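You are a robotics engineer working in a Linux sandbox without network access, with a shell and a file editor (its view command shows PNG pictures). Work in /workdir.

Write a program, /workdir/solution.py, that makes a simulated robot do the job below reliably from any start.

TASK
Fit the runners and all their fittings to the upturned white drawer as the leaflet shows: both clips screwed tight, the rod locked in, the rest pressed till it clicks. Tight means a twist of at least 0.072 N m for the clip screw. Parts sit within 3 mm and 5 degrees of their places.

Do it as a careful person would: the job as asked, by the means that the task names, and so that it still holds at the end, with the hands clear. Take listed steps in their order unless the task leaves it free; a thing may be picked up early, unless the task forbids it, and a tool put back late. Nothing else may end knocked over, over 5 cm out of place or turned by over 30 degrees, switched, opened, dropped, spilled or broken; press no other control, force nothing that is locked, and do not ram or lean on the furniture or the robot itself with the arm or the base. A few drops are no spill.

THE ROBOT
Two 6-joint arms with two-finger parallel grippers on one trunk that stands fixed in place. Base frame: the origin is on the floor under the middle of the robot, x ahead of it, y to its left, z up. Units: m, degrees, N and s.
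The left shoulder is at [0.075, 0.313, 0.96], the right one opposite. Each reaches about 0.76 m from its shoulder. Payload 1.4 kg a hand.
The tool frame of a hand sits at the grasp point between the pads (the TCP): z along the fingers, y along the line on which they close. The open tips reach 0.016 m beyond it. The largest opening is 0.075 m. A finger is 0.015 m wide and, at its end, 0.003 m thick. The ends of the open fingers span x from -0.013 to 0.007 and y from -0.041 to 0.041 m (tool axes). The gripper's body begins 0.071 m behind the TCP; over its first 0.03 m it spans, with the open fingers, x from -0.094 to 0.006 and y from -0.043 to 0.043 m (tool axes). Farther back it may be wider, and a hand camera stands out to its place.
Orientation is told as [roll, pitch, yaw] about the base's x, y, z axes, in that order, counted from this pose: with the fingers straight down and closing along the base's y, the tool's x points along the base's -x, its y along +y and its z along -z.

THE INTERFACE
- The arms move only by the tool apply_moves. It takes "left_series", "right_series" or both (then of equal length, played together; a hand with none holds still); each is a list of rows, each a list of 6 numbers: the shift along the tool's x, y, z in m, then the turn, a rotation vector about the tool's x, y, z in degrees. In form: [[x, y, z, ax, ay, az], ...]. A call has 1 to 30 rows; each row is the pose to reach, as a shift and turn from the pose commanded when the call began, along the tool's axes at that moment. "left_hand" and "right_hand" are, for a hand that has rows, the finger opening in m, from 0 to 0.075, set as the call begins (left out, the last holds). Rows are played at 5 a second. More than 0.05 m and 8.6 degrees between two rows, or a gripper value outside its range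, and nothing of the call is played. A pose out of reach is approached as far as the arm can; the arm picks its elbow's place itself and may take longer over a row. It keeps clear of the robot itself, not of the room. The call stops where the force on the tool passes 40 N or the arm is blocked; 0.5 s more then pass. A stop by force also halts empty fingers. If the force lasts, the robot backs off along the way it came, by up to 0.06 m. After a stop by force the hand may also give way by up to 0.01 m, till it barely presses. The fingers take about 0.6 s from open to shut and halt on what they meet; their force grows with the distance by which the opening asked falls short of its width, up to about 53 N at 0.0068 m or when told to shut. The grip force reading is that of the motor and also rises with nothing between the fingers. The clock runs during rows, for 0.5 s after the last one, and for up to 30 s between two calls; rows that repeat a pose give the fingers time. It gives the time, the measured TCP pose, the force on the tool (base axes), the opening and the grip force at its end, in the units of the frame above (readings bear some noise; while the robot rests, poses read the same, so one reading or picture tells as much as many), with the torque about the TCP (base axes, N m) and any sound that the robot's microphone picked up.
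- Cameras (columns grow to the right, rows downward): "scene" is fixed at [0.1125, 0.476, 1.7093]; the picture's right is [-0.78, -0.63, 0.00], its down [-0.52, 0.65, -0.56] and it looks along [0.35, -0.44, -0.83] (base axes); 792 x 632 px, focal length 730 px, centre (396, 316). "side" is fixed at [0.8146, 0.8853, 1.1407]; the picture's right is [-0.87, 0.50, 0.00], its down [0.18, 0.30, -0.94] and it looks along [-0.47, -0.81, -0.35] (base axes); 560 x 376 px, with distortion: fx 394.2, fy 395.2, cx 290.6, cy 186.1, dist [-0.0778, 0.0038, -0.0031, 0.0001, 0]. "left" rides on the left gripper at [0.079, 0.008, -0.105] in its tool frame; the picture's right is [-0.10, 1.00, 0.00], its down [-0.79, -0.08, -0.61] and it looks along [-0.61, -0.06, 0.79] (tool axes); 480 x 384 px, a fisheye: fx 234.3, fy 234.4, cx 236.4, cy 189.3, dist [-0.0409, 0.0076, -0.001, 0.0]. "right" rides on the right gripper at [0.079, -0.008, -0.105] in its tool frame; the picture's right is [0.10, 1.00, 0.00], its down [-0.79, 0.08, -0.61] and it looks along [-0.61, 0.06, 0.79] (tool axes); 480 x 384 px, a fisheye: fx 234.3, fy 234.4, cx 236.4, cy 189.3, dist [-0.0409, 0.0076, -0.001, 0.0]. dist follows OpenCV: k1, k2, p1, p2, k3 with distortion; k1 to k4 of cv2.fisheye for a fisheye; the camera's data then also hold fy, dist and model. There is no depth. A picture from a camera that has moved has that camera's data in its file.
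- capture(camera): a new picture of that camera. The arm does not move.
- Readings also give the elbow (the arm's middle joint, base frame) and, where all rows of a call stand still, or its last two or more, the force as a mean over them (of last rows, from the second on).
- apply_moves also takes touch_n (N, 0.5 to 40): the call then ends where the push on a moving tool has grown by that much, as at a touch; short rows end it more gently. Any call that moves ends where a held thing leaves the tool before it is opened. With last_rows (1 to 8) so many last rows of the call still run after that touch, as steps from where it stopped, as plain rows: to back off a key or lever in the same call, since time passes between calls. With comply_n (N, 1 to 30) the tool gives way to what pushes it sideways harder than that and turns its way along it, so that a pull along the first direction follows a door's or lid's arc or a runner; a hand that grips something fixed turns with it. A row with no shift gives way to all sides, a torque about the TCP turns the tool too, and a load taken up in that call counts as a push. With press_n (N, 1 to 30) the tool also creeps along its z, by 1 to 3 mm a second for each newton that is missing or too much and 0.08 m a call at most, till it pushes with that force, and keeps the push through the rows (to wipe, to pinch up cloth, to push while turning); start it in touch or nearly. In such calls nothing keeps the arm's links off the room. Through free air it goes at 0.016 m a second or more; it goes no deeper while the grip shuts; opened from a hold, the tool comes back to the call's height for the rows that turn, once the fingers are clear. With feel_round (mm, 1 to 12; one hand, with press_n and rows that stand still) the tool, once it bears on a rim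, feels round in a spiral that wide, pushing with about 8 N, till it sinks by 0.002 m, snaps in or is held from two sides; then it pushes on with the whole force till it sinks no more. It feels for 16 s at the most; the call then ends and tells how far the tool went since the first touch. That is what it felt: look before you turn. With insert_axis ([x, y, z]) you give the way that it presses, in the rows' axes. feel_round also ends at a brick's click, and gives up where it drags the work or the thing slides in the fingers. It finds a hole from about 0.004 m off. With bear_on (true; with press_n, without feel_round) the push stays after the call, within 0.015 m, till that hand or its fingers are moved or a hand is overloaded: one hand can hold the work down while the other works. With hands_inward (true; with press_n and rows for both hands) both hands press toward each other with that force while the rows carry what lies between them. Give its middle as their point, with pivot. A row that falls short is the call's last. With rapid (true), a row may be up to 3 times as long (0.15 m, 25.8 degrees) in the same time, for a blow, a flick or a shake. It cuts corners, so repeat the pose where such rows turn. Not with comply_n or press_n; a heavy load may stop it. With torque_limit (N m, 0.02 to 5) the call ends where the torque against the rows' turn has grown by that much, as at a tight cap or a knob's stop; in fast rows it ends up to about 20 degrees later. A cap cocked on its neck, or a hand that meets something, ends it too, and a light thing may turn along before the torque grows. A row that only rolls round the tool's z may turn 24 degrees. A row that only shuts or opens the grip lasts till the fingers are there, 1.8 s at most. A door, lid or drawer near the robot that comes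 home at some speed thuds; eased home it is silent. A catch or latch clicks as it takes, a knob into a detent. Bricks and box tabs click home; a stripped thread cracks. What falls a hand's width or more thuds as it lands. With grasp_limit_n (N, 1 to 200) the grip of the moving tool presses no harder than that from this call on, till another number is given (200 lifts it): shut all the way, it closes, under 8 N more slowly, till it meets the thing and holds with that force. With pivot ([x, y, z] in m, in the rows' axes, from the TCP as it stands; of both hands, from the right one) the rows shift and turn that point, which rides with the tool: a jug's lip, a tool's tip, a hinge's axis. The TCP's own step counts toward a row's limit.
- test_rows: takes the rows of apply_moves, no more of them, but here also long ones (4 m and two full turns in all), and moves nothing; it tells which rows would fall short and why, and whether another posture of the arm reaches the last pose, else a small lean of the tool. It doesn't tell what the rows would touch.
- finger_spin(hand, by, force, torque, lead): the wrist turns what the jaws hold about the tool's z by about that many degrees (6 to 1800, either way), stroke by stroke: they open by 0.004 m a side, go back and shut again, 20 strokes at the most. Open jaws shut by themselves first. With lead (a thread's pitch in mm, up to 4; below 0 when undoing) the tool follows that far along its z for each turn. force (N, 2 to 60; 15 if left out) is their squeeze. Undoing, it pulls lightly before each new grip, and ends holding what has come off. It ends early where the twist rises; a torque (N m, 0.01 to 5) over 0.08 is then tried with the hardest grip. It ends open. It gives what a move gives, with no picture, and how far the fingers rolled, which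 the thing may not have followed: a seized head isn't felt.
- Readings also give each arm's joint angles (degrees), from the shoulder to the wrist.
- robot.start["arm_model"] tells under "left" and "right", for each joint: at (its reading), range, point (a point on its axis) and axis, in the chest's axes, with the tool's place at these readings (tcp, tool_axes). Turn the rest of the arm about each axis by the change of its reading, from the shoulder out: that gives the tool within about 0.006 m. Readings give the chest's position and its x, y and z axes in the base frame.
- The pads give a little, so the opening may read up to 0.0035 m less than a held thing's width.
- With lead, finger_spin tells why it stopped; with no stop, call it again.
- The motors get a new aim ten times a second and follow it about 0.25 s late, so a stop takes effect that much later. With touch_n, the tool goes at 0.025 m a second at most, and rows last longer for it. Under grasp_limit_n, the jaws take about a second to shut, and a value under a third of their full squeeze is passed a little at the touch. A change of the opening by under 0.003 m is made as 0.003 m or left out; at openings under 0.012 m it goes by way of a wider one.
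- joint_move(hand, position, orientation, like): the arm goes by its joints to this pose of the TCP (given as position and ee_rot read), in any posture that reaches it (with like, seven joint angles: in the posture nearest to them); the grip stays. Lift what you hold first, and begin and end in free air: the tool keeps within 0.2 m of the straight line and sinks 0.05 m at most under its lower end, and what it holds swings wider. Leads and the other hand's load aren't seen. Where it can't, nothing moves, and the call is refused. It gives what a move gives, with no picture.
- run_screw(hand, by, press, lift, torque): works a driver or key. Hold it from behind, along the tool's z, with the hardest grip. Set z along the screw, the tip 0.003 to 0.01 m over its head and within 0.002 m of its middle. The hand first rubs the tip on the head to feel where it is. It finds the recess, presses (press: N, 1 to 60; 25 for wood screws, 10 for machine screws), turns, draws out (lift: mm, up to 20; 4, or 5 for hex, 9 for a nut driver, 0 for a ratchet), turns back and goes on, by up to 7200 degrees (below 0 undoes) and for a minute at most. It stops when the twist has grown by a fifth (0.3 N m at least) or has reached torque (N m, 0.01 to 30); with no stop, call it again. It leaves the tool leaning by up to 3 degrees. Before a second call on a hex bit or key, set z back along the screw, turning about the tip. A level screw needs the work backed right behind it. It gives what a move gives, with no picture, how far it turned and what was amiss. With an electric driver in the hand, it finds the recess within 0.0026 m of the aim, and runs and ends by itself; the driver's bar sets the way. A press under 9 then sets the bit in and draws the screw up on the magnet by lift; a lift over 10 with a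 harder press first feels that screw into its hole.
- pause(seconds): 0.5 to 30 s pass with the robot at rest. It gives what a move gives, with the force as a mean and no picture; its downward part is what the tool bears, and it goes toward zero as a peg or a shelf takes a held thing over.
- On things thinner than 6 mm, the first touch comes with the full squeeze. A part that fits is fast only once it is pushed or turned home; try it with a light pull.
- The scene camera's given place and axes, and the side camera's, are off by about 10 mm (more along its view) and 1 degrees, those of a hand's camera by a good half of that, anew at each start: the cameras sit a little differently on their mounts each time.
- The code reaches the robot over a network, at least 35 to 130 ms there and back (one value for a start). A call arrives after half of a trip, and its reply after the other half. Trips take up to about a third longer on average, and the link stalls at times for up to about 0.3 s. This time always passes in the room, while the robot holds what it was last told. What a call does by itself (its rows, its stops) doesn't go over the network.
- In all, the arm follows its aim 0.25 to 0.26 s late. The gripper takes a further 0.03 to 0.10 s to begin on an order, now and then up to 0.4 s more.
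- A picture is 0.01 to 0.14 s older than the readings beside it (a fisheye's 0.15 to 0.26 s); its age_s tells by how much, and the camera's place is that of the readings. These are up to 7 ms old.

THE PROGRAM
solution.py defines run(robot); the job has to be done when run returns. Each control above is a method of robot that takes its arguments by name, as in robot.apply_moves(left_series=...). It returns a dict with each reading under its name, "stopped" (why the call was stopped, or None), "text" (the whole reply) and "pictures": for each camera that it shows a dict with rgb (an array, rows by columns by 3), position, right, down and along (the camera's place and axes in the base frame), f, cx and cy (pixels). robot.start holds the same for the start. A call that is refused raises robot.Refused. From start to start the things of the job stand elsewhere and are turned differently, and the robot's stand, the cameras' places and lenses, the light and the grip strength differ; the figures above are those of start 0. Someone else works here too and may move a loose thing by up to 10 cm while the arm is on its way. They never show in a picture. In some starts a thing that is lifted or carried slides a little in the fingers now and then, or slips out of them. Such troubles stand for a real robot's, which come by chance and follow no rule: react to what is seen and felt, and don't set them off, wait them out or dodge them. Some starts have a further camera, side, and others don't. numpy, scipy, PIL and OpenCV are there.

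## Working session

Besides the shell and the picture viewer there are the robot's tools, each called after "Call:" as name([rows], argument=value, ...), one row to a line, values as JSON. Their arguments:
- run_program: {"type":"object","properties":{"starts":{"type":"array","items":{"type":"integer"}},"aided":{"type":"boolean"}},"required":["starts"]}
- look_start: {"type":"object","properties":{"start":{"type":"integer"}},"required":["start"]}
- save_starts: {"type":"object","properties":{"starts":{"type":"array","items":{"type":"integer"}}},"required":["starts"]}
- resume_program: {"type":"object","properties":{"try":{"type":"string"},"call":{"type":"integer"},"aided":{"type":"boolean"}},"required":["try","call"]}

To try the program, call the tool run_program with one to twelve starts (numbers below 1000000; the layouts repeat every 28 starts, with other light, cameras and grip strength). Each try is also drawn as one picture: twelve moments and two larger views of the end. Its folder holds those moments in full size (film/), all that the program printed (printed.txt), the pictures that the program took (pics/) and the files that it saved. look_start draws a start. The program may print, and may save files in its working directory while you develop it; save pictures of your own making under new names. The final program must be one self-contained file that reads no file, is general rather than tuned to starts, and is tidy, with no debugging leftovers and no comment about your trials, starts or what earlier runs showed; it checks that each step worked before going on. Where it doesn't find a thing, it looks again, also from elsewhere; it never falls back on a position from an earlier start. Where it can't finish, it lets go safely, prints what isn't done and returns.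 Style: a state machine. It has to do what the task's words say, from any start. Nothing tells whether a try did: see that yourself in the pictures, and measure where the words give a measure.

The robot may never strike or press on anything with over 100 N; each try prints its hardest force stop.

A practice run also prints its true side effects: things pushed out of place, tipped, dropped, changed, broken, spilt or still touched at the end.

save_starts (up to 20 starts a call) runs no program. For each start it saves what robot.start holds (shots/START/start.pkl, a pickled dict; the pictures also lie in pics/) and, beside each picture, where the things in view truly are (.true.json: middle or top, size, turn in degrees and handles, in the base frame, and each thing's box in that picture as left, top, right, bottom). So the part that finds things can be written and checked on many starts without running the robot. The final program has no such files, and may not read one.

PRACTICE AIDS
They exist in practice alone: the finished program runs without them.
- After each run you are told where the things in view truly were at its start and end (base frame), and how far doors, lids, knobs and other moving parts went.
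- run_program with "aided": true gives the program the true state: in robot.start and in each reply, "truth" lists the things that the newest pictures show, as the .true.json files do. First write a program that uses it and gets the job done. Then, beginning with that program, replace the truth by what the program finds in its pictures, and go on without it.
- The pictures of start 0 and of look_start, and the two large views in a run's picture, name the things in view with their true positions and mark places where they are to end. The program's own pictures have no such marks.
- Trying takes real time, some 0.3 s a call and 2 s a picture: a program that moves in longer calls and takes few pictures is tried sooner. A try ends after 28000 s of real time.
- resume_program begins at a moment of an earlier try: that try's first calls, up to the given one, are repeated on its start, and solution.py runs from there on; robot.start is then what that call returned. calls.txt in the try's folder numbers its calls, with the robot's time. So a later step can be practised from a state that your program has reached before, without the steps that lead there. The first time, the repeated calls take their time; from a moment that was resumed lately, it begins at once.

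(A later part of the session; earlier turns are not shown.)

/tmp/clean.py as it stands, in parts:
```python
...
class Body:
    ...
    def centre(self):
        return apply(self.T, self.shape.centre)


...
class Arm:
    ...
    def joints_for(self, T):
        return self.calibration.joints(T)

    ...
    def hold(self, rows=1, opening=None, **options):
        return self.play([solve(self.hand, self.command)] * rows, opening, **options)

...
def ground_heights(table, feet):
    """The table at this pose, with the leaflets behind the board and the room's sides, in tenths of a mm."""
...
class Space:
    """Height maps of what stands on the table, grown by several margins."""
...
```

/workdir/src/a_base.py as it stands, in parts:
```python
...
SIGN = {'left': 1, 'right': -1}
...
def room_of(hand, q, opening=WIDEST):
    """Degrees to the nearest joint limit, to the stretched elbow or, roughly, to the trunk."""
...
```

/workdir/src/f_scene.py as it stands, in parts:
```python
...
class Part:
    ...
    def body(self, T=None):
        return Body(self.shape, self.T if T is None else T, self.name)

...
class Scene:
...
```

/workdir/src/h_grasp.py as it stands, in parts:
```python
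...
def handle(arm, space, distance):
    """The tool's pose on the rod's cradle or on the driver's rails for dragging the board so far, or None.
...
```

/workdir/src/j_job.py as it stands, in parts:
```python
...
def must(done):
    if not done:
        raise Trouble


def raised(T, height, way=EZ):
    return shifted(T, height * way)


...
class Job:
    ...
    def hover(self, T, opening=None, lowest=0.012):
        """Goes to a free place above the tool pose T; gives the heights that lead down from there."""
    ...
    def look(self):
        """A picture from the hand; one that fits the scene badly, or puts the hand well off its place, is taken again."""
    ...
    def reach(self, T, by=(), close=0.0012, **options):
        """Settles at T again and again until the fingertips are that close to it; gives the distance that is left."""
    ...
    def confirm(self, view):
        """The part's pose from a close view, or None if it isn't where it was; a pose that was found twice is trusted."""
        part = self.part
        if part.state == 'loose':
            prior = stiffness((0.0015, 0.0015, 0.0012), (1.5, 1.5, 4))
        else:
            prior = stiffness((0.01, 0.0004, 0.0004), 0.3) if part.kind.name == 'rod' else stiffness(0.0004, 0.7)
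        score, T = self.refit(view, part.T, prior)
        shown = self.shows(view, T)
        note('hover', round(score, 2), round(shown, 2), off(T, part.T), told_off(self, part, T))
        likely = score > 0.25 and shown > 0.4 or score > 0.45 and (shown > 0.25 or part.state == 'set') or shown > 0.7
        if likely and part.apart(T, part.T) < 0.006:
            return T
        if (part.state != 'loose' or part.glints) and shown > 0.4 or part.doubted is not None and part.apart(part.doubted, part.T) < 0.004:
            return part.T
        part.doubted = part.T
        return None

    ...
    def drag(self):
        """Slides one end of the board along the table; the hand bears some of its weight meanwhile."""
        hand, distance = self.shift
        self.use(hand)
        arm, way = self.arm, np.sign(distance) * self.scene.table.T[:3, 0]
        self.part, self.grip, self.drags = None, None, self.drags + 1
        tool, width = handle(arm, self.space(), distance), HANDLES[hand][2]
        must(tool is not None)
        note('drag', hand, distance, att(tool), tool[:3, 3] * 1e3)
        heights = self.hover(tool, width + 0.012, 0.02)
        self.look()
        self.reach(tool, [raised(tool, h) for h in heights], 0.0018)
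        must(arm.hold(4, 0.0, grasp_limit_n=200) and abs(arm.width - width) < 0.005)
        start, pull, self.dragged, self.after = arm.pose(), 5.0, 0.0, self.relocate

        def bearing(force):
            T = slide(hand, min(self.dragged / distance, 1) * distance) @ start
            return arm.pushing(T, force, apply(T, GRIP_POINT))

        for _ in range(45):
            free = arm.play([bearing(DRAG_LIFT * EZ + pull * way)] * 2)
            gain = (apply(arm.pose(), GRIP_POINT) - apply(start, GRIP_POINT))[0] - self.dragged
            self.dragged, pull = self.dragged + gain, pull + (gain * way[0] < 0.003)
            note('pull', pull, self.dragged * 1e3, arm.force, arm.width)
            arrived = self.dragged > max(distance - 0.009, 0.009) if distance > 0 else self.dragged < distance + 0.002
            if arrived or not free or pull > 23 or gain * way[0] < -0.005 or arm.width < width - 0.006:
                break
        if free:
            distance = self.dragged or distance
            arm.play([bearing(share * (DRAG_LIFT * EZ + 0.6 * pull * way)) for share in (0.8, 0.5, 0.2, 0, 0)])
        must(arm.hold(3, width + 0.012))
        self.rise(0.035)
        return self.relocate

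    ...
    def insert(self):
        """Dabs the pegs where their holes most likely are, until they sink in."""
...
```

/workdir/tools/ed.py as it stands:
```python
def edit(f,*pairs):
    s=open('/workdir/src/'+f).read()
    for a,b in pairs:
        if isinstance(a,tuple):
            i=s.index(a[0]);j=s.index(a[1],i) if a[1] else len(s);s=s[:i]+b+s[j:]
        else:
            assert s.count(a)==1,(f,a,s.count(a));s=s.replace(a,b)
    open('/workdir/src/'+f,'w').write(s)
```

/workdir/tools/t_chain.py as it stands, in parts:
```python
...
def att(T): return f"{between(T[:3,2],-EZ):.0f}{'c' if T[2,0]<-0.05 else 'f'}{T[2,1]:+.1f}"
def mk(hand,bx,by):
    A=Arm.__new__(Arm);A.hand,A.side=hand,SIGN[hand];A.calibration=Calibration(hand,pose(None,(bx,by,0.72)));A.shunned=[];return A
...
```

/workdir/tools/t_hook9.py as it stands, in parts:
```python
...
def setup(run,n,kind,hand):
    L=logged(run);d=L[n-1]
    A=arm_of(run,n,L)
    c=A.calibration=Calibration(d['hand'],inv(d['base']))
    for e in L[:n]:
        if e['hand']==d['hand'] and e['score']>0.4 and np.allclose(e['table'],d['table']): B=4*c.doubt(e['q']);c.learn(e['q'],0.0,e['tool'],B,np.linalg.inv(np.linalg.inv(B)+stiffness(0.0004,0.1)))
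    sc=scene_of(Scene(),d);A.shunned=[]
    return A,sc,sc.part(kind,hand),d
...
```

```bash
cd /workdir && export OMP_NUM_THREADS=1 && sed -n 395,492p src/h_grasp.py; grep -n "driver\|HANDLE" src/d_models.py src/f_scene.py | cut -c1-220; grep -h -A4 " drag right" runs/03[78]*/log.txt | grep "drag right\|reach" | cut -c1-110 | paste - - | cut -c1-170; python tools/sv.py 038_start613 2 1.5 150 78 81 2>&1 | tail -2
```

```text
        best = np.argmin(cost + drop / 0.002 + R[:, 2, 2])
        return pose(R[best], p[best]) @ held


class Take:
    """A planned grip: the tool's pose and opening, the width held, the part's pose in the hand and where it lies,
    the cost of the grip alone (strain) and with all that follows, and whether it is a mere pinch."""

    def __init__(self, plan, tool, opening, width, held, lying, strain, cost, rough):
        self.plan, self.tool, self.opening, self.width, self.held = plan, tool, opening, width, held
        self.lying, self.strain, self.cost, self.rough = lying, strain, cost, rough


def cheapest(takes):
    return min(filter(None, takes), key=lambda take: take.cost, default=None)


# ---------------------------------------------------------------- bringing a part into reach

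HOOK_ATTITUDES = attitudes(range(30, 76, 5), 8)
HANDLES = {'left': ((-60, 60), 0.022, 0.02), 'right': ((-80, -50, -20, 10, 35, 60, 85), 0.0185, 0.046)}
DRAG_LIFT = 11


def slide(hand, distance):
    """The board's motion when this hand's end goes so far away from the robot and the other end stays."""
    return nudge(np.r_[0, 0, 0, 0, 0, -SIGN[hand] * distance / (HANDLE_Y + 0.43)], -0.43 * SIGN[hand] * EY)


def handle(arm, space, distance):
    """The tool's pose on the rod's cradle or on the driver's rails for dragging the board so far, or None.
    The hand leans the way that it pulls, as its wrist is weak across."""
    places, depth, width = HANDLES[arm.hand]
    way, best = np.sign(distance), (np.inf, None)
    for lean in range(5, 46, 5):
        R = np.repeat([turn(EY, way * lean) @ DOWN], len(places), 0)
        lowest = skin_at(R[:1], np.zeros((1, 3)), 0.0, SKIN[:TIP_SKIN])[..., 2].min()
        p = np.array([[x * MM - R[0, 0] @ GRIP_POINT, HANDLE_Y * arm.side, depth - lowest] for x in places])
        q, room = arm.calibration.joints_many(R, p)
        for shift in (0, distance):
            moved, reaching = arm.calibration.joints_many(R, p + shift * EX)
            pulling = loaded(arm.hand, moved, GRIP_POINT, DRAG_LIFT * EZ + 12 * way * EX)
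            room = np.minimum(room, np.minimum(reaching, room_of(arm.hand, pulling) + 2))
        level = space.clearance(arm.hand, R, p + MM * EZ, q, width + 0.012)
        cost = abs(lean - 32 + 8 * way) / 8 + TIGHTNESS[level] + np.where(room > 0.5, np.clip(7 - room, 0, None), np.inf)
        if cost.min() < best[0]:
            best = cost.min(), pose(R[0], p[cost.argmin()])
    return best[1]


def drawing(arm, place):
    """The level way from a place toward the shoulder, the attitudes that point against it, and the shut fingers' skin and
    its lowest point in each."""
    way = unit((apply(arm.calibration.base, shoulder(arm.hand)) - place) * vec(1, 1, 0))
    R = HOOK_ATTITUDES[HOOK_ATTITUDES[:, :, 2] @ way < -0.4]
    skin = skin_at(R, 0 * R[:, 0], 0.0, SKIN[SKIN[:, 4] < 2])
    return way, R, skin, skin[np.arange(len(R)), skin[..., 2].argmin(1)]


def stroke(arm, space, start, way, length):
    """The tool poses from start along the way, as far as they are free; and what it costs that they end early."""
    p = start[:3, 3] + np.outer(np.arange(0, length + 0.01, 0.005), way)
    R = np.repeat(start[None, :3, :3], len(p), 0)
    q, room = arm.calibration.joints_many(R, p, 0.0)
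    count = np.cumprod((room > 0.5) & (space.clearance(arm.hand, R, p, q, 0.0, 2) > 1)).sum()
    return [pose(R[0], place) for place in p[:count]], 4 * (1 - count / len(p)) if count > 3 else np.inf


def hook(arm, part, space, crowded, length):
    """Tool poses that draw the part toward the shoulder, with the shut fingertips behind it; crowded is the space with the part."""
    middle = apply(part.T, part.balance) * vec(1, 1, 0)
    way, R, skin, tips = drawing(arm, middle)
    top = min(crowded.height(middle + np.outer(np.arange(-0.01, 0.01, MM), way)).max(), apply(part.T, part.hull)[:, 2].max())
    across, best = np.cross(EZ, way), (np.inf, [])
    for height in np.arange(0.002, max(top - 0.0045, 0.0021), 0.003):
        below = skin[..., 2] - tips[:, 2:] < max(top - height, 0.004)
        low, high = np.where(below, skin @ across, 1).min(1), np.where(below, skin @ across, -1).max(1)
        starts = middle + np.outer(height - tips[:, 2], EZ) - np.outer(tips @ way, way) - np.outer((low + high) / 2, across)
        at = np.arange(len(R))
        for behind in np.arange(0.004, part.shape.radius + 0.05, 0.002):
            p = starts[at] - behind * way
            q, room = arm.calibration.joints_many(R[at], p, 0.0) if len(at) else (None, at)
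            if not (room > 1).any():
                break
            at, p, q, room = (a[room > 1] for a in (at, p, q, room))
            free = crowded.clearance(arm.hand, R[at], p, q, 0.0, 3) > 2
            cost = 3 * (1 + R[at, 2, 2]) + 4 * (height / top) ** 2 + 6 / room - (high - low)[at] / 0.02
            for i in np.flatnonzero(free)[np.argsort(cost[free])][:5]:
                poses, more = stroke(arm, space, pose(R[at[i]], p[i]), way, length)
                best = min(best, (cost[i] + more, poses), key=lambda option: option[0])
            at = at[~free]
    return best[1]


def rub(arm, part, space, crowded):
    """Tool poses that draw a part which is too far off to be hooked a short way; the shut fingers bear on it as far back as they reach."""
    middle = apply(part.T, part.balance) * vec(1, 1, 0)
    way, R, skin, tips = drawing(arm, middle)
src/d_models.py:8:HANDLE_Y = 395 * MM
src/d_models.py:108:def driver_solids():
src/f_scene.py:80:        self.driver = Body(Shape(driver_solids(), 10), np.eye(4), 'driver')
src/f_scene.py:97:        return apply(inv(self.table.T), HANDLE_Y * SIGN[hand] * EY)[0]
src/f_scene.py:116:        return [self.table, self.driver] + self.bodies('loose', 'set', without=without)
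 1051 drag right -0.055 lean40c cz0.0 [-83.7 -395.0 31.2]	 1061 reach 0 [0.2 0.1 -0.4] [0.2 0.1 -0.4] [-0.1 3.9 0.1 0.7 0.3 0.6]
 1997 drag right 0.05323 lean25f cz0.0 [-76.1 -395.0 30.0]	 2009 reach 3 [3.2 -1.8 0.8] [0.2 0.2 2.2] [0.2 2.6 -0.2 0.8 0.2 0.9]
 1995 drag right -0.055 lean40c cz0.0 [-53.7 -395.0 31.2]	 2004 reach 0 [0.9 -0.1 -0.3] [0.9 -0.1 -0.3] [0.0 1.6 1.2 0.3 -0.4 -0.2]
 3085 drag right 0.04948 lean20f cz0.0 [-76.7 -395.0 30.1]	 3106 reach 6 [4.8 -6.1 1.0] [-1.1 -1.5 4.2] [0.4 2.1 2.2 -0.5 -0.3 0.0]
 3132 drag right 0.04874 lean20f cz0.0 [-76.7 -395.0 30.1]	 3140 reach 0 [1.0 0.6 1.4] [1.0 0.6 1.4] [0.5 1.7 2.1 -0.3 -0.1 0.2]
 1148 drag right 0.0135 lean5f cz0.0 [-78.4 -395.0 29.7]	 1170 reach 2 [2.3 -1.9 3.6] [-0.6 0.1 0.4] [-0.6 2.7 -0.4 0.3 0.3 1.2]
 1935 drag right -0.055 lean40c cz0.0 [-83.7 -395.0 31.2]	 1944 reach 1 [-0.4 -2.4 0.1] [1.3 -1.4 0.9] [-0.4 2.9 -0.1 -0.5 0.9 1.5]
 2186 drag right -0.055 lean40c cz0.0 [-83.7 -395.0 31.2]	 2198 reach 1 [-1.9 1.3 -0.9] [0.0 -0.1 0.1] [-0.2 2.0 1.7 -1.0 1.1 1.4]
 3385 drag right -0.02892 lean40c cz0.0 [-83.7 -395.0 31.2]	 3402 reach 3 [0.8 1.6 -0.5] [0.1 -1.9 -0.0] [0.6 1.8 2.2 -1.4 0.9 1.2]
 3548 drag right 0.07 lean15f cz0.0 [-77.2 -395.0 30.0]	 3554 reach 0 [0.8 0.7 -0.2] [0.8 0.7 -0.2] [0.5 1.3 2.8 -1.8 0.5 1.1]
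 3626 drag right 0.0587 lean5f cz0.0 [-78.4 -395.0 29.7]	 3635 reach 1 [1.3 1.3 1.5] [1.3 -0.2 1.5] [0.6 1.0 2.5 -1.5 0.3 1.3]
 3712 drag right -0.03155 lean40c cz0.0 [-83.7 -395.0 31.2]	 3719 reach 0 [-0.5 0.4 -0.4] [-0.5 0.4 -0.4] [0.5 1.1 2.6 -1.4 -0.1 1.4]
 1082 drag right 0.03 lean25f cz0.0 [-76.1 -395.0 30.0]	 1118 reach 3 [5.9 -1.7 1.1] [-2.5 1.8 7.2] [0.2 3.0 0.9 -0.1 0.0 0.3]
 1125 drag right 0.03 lean25f cz0.0 [-76.1 -395.0 30.0]	 1145 reach 5 [5.3 -0.4 0.9] [-3.0 2.1 7.6] [0.2 3.0 0.9 -0.1 0.0 0.3]
 1152 drag right 0.03 lean25f cz0.0 [-76.1 -395.0 30.0]	 1168 reach 3 [4.6 -2.4 1.0] [-2.3 1.2 6.3] [0.2 3.0 0.9 -0.1 0.0 0.3]
 1175 drag right 0.03 lean25f cz0.0 [-76.1 -395.0 30.0]	 1188 reach 2 [6.0 -1.4 0.7] [1.9 0.1 1.2] [0.2 3.0 0.9 -0.1 0.0 0.3]
 2649 drag right -0.0246 lean40c cz0.0 [-53.7 -395.0 31.2]	 2655 reach 0 [1.0 -0.9 -0.6] [1.0 -0.9 -0.6] [0.3 2.8 2.3 -0.2 0.2 -0.0]
 1381 drag right -0.055 lean40c cz0.0 [-53.7 -395.0 31.2]	 1393 reach 0 [0.4 0.9 0.0] [0.4 0.9 0.0] [1.3 0.4 2.9 -1.1 0.5 1.5]
 2421 drag right 0.05545 lean25f cz0.0 [-76.1 -395.0 30.0]	 2436 reach 4 [3.4 1.7 1.0] [2.4 0.1 0.7] [0.9 -0.4 2.2 -1.9 -0.2 0.8]
 1543 drag right 0.03 lean15f cz0.0 [-77.2 -395.0 30.0]	 1550 reach 0 [1.7 -0.1 1.5] [1.7 -0.1 1.5] [0.6 1.6 -0.2 0.8 1.5 0.3]
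 1957 drag right -0.02105 lean40c cz0.0 [-83.7 -395.0 31.2]	 1964 reach 0 [0.5 -1.0 -0.5] [0.5 -1.0 -0.5] [0.6 2.0 -0.4 1.0 1.6 -0.2]
 1191 drag right 0.0228 lean25f cz0.0 [-76.1 -395.0 30.0]	 1206 reach 4 [-0.8 8.3 6.0] [-1.8 7.2 6.1] [1.3 1.5 1.5 0.1 0.0 0.9]
 1214 drag right 0.0228 lean25f cz0.0 [-76.1 -395.0 30.0]	 1232 reach 5 [-1.5 8.7 6.0] [-2.1 7.2 6.1] [1.3 1.5 1.5 0.1 0.0 0.9]
 1240 drag right 0.0228 lean25f cz0.0 [-76.1 -395.0 30.0]	 1254 reach 3 [-3.2 7.5 6.2] [-3.5 7.4 6.1] [1.3 1.5 1.5 0.1 0.0 0.9]
 1261 drag right 0.0228 lean25f cz0.0 [-76.1 -395.0 30.0]	 1283 reach 6 [-0.8 7.1 5.9] [2.2 5.5 0.7] [1.3 1.5 1.5 0.1 0.0 0.9]
 1955 drag right -0.02039 lean40c cz0.0 [-83.7 -395.0 31.2]	 1962 reach 0 [0.6 0.6 0.8] [0.6 0.6 0.8] [1.1 1.7 1.8 0.7 0.8 0.5]
 1580 drag right 0.03 lean25f cz0.0 [-76.1 -395.0 30.0]	 1593 reach 0 [1.3 1.1 -0.1] [1.3 1.1 -0.1] [0.0 3.9 -0.2 0.4 -0.2 0.8]
 1925 drag right -0.03381 lean40c cz0.0 [-23.7 -395.0 31.2]	 1932 reach 0 [-1.4 0.2 -0.7] [-1.4 0.2 -0.7] [0.0 3.6 0.9 0.9 -0.0 1.0]
 1926 drag right -0.055 lean40c cz0.0 [-53.7 -395.0 31.2]	 1937 reach 0 [0.6 0.1 -0.4] [0.6 0.1 -0.4] [0.7 1.6 0.7 1.4 -0.1 0.0]
 2628 drag right 0.05081 lean20f cz0.0 [-76.7 -395.0 30.1]	 2635 reach 0 [0.0 0.7 -0.0] [0.0 0.7 -0.0] [0.7 1.3 0.6 1.1 0.2 0.2]
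 2780 drag right -0.055 lean40c cz0.0 [-53.7 -395.0 31.2]	 2805 reach 6 [5.6 -2.9 -0.5] [5.0 -3.5 -0.4] [-0.2 2.4 1.2 1.1 -0.1 -0.2]
 2919 drag right -0.055 lean40c cz0.0 [-83.7 -395.0 31.2]	 2945 reach 6 [4.1 -0.8 -0.3] [4.0 -2.4 -0.2] [0.1 3.0 0.9 0.5 0.3 0.3]
 3508 drag right 0.07 lean25f cz0.0 [-76.1 -395.0 30.0]	 3515 reach 0 [0.8 0.1 0.7] [0.8 0.1 0.7] [0.1 2.9 2.6 -0.4 0.0 0.8]
 3594 drag right 0.03796 lean20f cz0.0 [-76.7 -395.0 30.1]	 3604 reach 1 [1.6 -1.2 0.5] [1.2 -0.3 0.8] [0.1 2.6 2.3 -0.7 0.1 0.9]
 1453 drag right -0.055 lean40c cz0.0 [-23.7 -395.0 31.2]	 1465 reach 0 [-0.5 0.8 -0.4] [-0.5 0.8 -0.4] [0.7 2.8 0.4 0.4 1.4 1.3]
 2086 drag right 0.04843 lean25f cz0.0 [-76.1 -395.0 30.0]	 2095 reach 1 [2.2 0.0 0.6] [0.2 0.1 1.8] [0.6 3.2 -0.5 1.3 0.8 1.1]
 1533 drag right -0.055 lean40c cz0.0 [-83.7 -395.0 31.2]	 1544 reach 2 [-3.1 -4.0 -0.5] [-0.7 -1.7 0.8] [-0.6 3.0 0.9 -0.1 0.5 -0.5]
 2608 drag right 0.05236 lean10f cz0.0 [-77.8 -395.0 29.9]	 2615 reach 0 [1.3 -0.4 -0.1] [1.3 -0.4 -0.1] [0.2 3.1 0.6 -0.6 1.7 0.5]
 1128 drag right 0.03 lean25f cz0.0 [-76.1 -395.0 30.0]	 1141 reach 0 [1.1 0.3 0.8] [1.1 0.3 0.8] [0.4 2.4 1.6 -1.1 0.4 1.7]
 2250 drag right -0.02732 lean40c cz0.0 [-83.7 -395.0 31.2]	 2257 reach 0 [1.0 -1.0 -0.6] [1.0 -1.0 -0.6] [0.9 3.6 2.5 -1.9 0.4 1.3]
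```

```bash
cd /workdir && export OMP_NUM_THREADS=1 && cat > /tmp/t.py <<'EOF'
exec(open('/workdir/tools/t_hook9.py').read().split("if __name__")[0])
for run,n in (('runs/038_start610',74),('runs/038_start613',78)):
    A,sc,part,d=setup(run,n,'wheel','right');T=handle(A,Space(sc),0.03);q=A.joints_for(T);print(np.degrees(q).round(),room_of('right',q[None],0.058),T[:3,3],[(p.name,(p.body().centre()*1e3).round()) for p in sc.parts if p.state in('loose','lost') and p.hand=='right'])
EOF
python /tmp/t.py; sed -n 100,120p src/d_models.py
```

```text
[-23.  58.  81.  67.   9. -18.] [20.917] [-0.0761 -0.395   0.03  ] [('right wheel', array([-185., -267.,    8.])), ('right buffer', array([-187., -306.,    8.]))]
[-8. 58. 78. 67.  3. -9.] [20.5447] [-0.0767 -0.395   0.0301] [('right wheel', array([-184., -332.,    9.])), ('right bearing', array([ -80., -303.,   29.]))]
             slot_hole('pit', 70, 275, 30.8, 5.8, top), slot_hole('pit', 40, 330, 14.8, 5.8, top),
             round_hole('pit', -80, 345, 3.1, top), round_hole('pit', -25, 345, 3.1, top), round_hole('pit', -135, 345, 2.3, top)]
    slots += [round_hole('pit', x - 115, y + 285, 3.1, top) for x, y in CLIP_PEGS]
    slots += [round_hole('pit', x, y + 212, 3.1, top) for x, y in RUNNER_PEGS]
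    cradle = [box('block', x - 5, x + 5, 395 + a, 395 + b, top, 37.5) for x in (-60, 60) for a, b in ((4.6, 10), (-10, -4.6))]
    return [box('board', -175, 175, -430, 430, 0, top)] + both_sides(stops + slots) + cradle


def driver_solids():
    y, z = -395, 33
    rails = [box('block', -105, 100, y + a, y + a + 5, BOARD_TOP, 25) for a in (-23, 18)]
    return rails + [peg('yellow', y, z, 15, -108, -92, 0, 12), lathe('black', y, z, [(17, -92), (17, -55), (13, -25)], 0, 12),
                    peg('yellow', y, z, 13, -25, -2, 0, 12), peg('steel', y, z, 3, -2, 100, 0, 8)]


def drawer_solids():
    holes = [round_hole('bore', *(CLIP_AT[:2] + at), 3.1, FLOOR_TOP) for at in CLIP_PEGS]
    holes += [round_hole('bore', *(RUNNER_AT[:2] + at), 3.1, FLOOR_TOP) for at in RUNNER_PEGS]
    half = [box('white', -115, 125, 127.8, 140, BOARD_TOP, 98), round_hole('bore', -100, 72, 2.3, FLOOR_TOP)] + holes
    return [box('white', -115, 125, -127.8, 127.8, BOARD_TOP, FLOOR_TOP), box('white', 112.6, 125, -96.2, 96.2, FLOOR_TOP, 98),
            box('walnut', -132.8, -114.9, -154.8, 154.8, BOARD_TOP, 110)] + both_sides(half)
```

View /workdir/v/a.png

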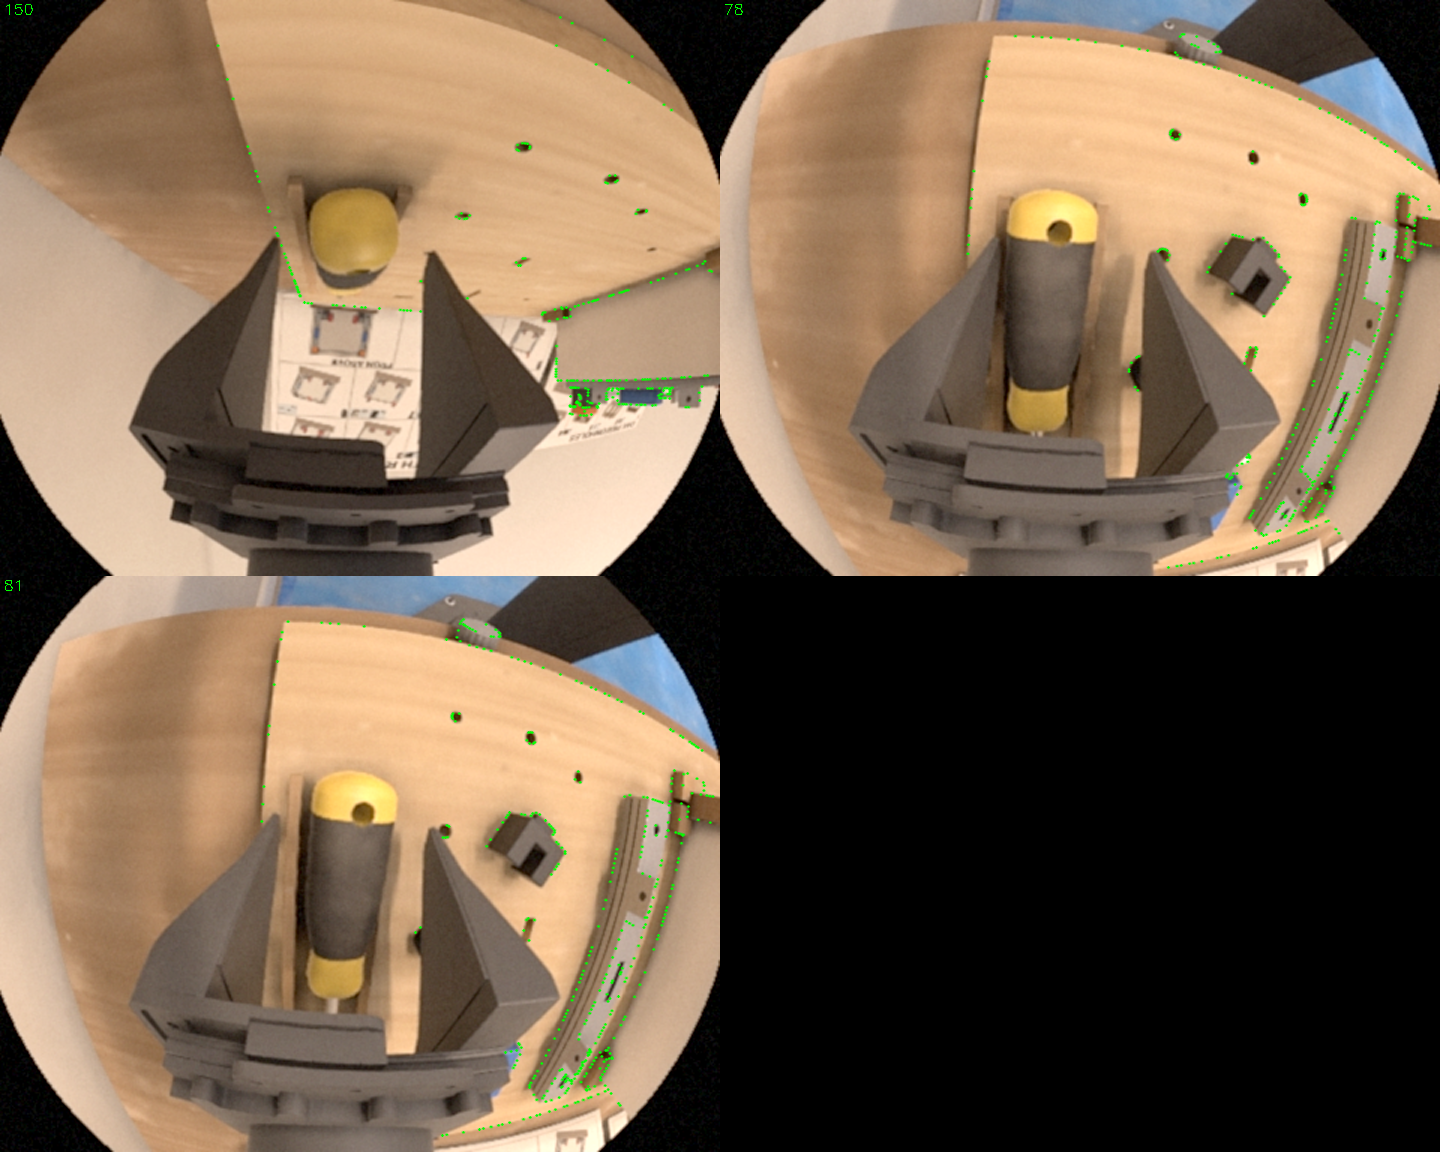

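```bash
cd /workdir && export OMP_NUM_THREADS=1 && python - <<'EOF'
import sys
sys.path.insert(0,'tools')
from ed import edit
edit('j_job.py',
('''        heights = self.hover(tool, width + 0.012, 0.02)
        self.look()
        self.reach(tool, [raised(tool, h) for h in heights], 0.0018)
        must(arm.hold(4, 0.0, grasp_limit_n=200) and abs(arm.width - width) < 0.005)
''','''        heights = self.hover(tool, width + HANDLE_GAP, 0.02)
        self.look()
        arm.adrift |= self.reach(tool, [raised(tool, h) for h in heights], 0.0018) > 0.0068
        must(not arm.adrift and arm.hold(4, 0.0, grasp_limit_n=200) and abs(arm.width - width) < 0.005)
'''),
('must(arm.hold(3, width + 0.012))','must(arm.hold(3, width + HANDLE_GAP))'),
("or shown > 0.7\n","or max(score, shown) > 0.7\n"))
edit('h_grasp.py',('DRAG_LIFT = 11','DRAG_LIFT, HANDLE_GAP = 11, 0.016'),('q, width + 0.012)\n        cost = abs(lean','q, width + HANDLE_GAP)\n        cost = abs(lean'))
EOF
sh build.sh i_find h_grasp j_job x_dev x_run x_all
cat > /tmp/t.py <<'EOF'
exec(open('/workdir/tools/t_chain.py').read().split("if __name__")[0])
for bx,by in((.353,-.115),(.403,.035),(.503,-.065),(.553,.035)):
    sc=Scene();sc.feet={h:(0.29,0) for h in SIGN};sc.ground=ground_heights(sc.table.T,sc.feet);sp=Space(sc)
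    for hand in SIGN:
        A=mk(hand,bx,by);print(bx,hand,[(lambda T:None if T is None else (att(T),round(T[0,3]*1e3)))(handle(A,sp,d)) for d in(0.03,-0.055)],end=' ')
    print()
EOF
python /tmp/t.py; (for k in wheel lever; do timeout 200 python tools/t_chain.py $k right 0.353 -0.015 1 | grep -v "^\[" ; done > /tmp/c1.txt 2>&1 &); for k in bearing lock buffer; do timeout 200 python tools/t_chain.py $k left 0.353 -0.015 1| grep -v "^\["; done; cat /tmp/c1.txt
```

```text
0.353 left [('25f+0.0', -56), ('15c+0.0', 59)] 0.353 right [('20f+0.0', -17), ('40c+0.0', -54)] 
0.403 left [('25f+0.0', -56), ('35c+0.0', 57)] 0.403 right [('20f+0.0', -17), ('35c+0.0', 32)] 
0.503 left [('15f+0.0', -57), ('40c+0.0', -64)] 0.503 right [('5f+0.0', -48), ('40c+0.0', -84)] 
0.553 left [None, ('40c+0.0', -64)] 0.553 right [('5f+0.0', -78), ('40c+0.0', -84)] 
0 3>SEAT(70c+0.0) [0s]
1 9>4(52f+0.8) 0>SEAT(20c-0.0) [2s]
2 9>0(50c-0.0) 3>SEAT(72c-0.0) [2s]
3 0>SEAT(19c+0.0) [0s]

4 0>SEAT(19c-0.0) [0s]
5 0>SEAT(11c-0.0) [0s]
0 5>SEAT(50c+0.0) [0s]
2 1>SEAT(1f+0.0) [0s]
3 14>4(50c-0.0) 5>SEAT(60c-0.0) [2s]

4 5>SEAT(52c-0.0) [0s]
0 11>0(1f+0.0) 4>SEAT(59c+0.0) [3s]
2 1>SEAT(10c-0.0) [1s]
3 13>0(50c-0.0) 4>SEAT(62c-0.0) [4s]
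0 10>2(49f-0.7) 1>SEAT(11f+0.0) [2s]
1 14>0(22f-0.0) 3>SEAT(40f-0.0) [3s]
2 1>SEAT(8f-0.0) [0s]
3 1>SEAT(9c+0.0) [0s]
0 13>5(26c+0.0) 4>SEAT(31f+0.0) [1s]
1 1>SEAT(10c-0.0) [0s]
2 11>2(11f+0.2) 5>SEAT(62c-0.0) [1s]

4 16>2(45c+0.0) 5>SEAT(59c-0.0) [1s]
5 10>5(9f-0.0) 4>SEAT(30f-0.0) [1s]
```

```bash
cd /workdir && cp -r src bak/src_040; tail -n 3 solution.py; python -m py_compile solution.py && echo ok
```

```text
    print('left:',[p.name for p in skipped+job.order if p.state!='home'],'troubles',troubles,stamp(robot)[:40])
LIMIT=4200
def DEV(job): pass
ok
```

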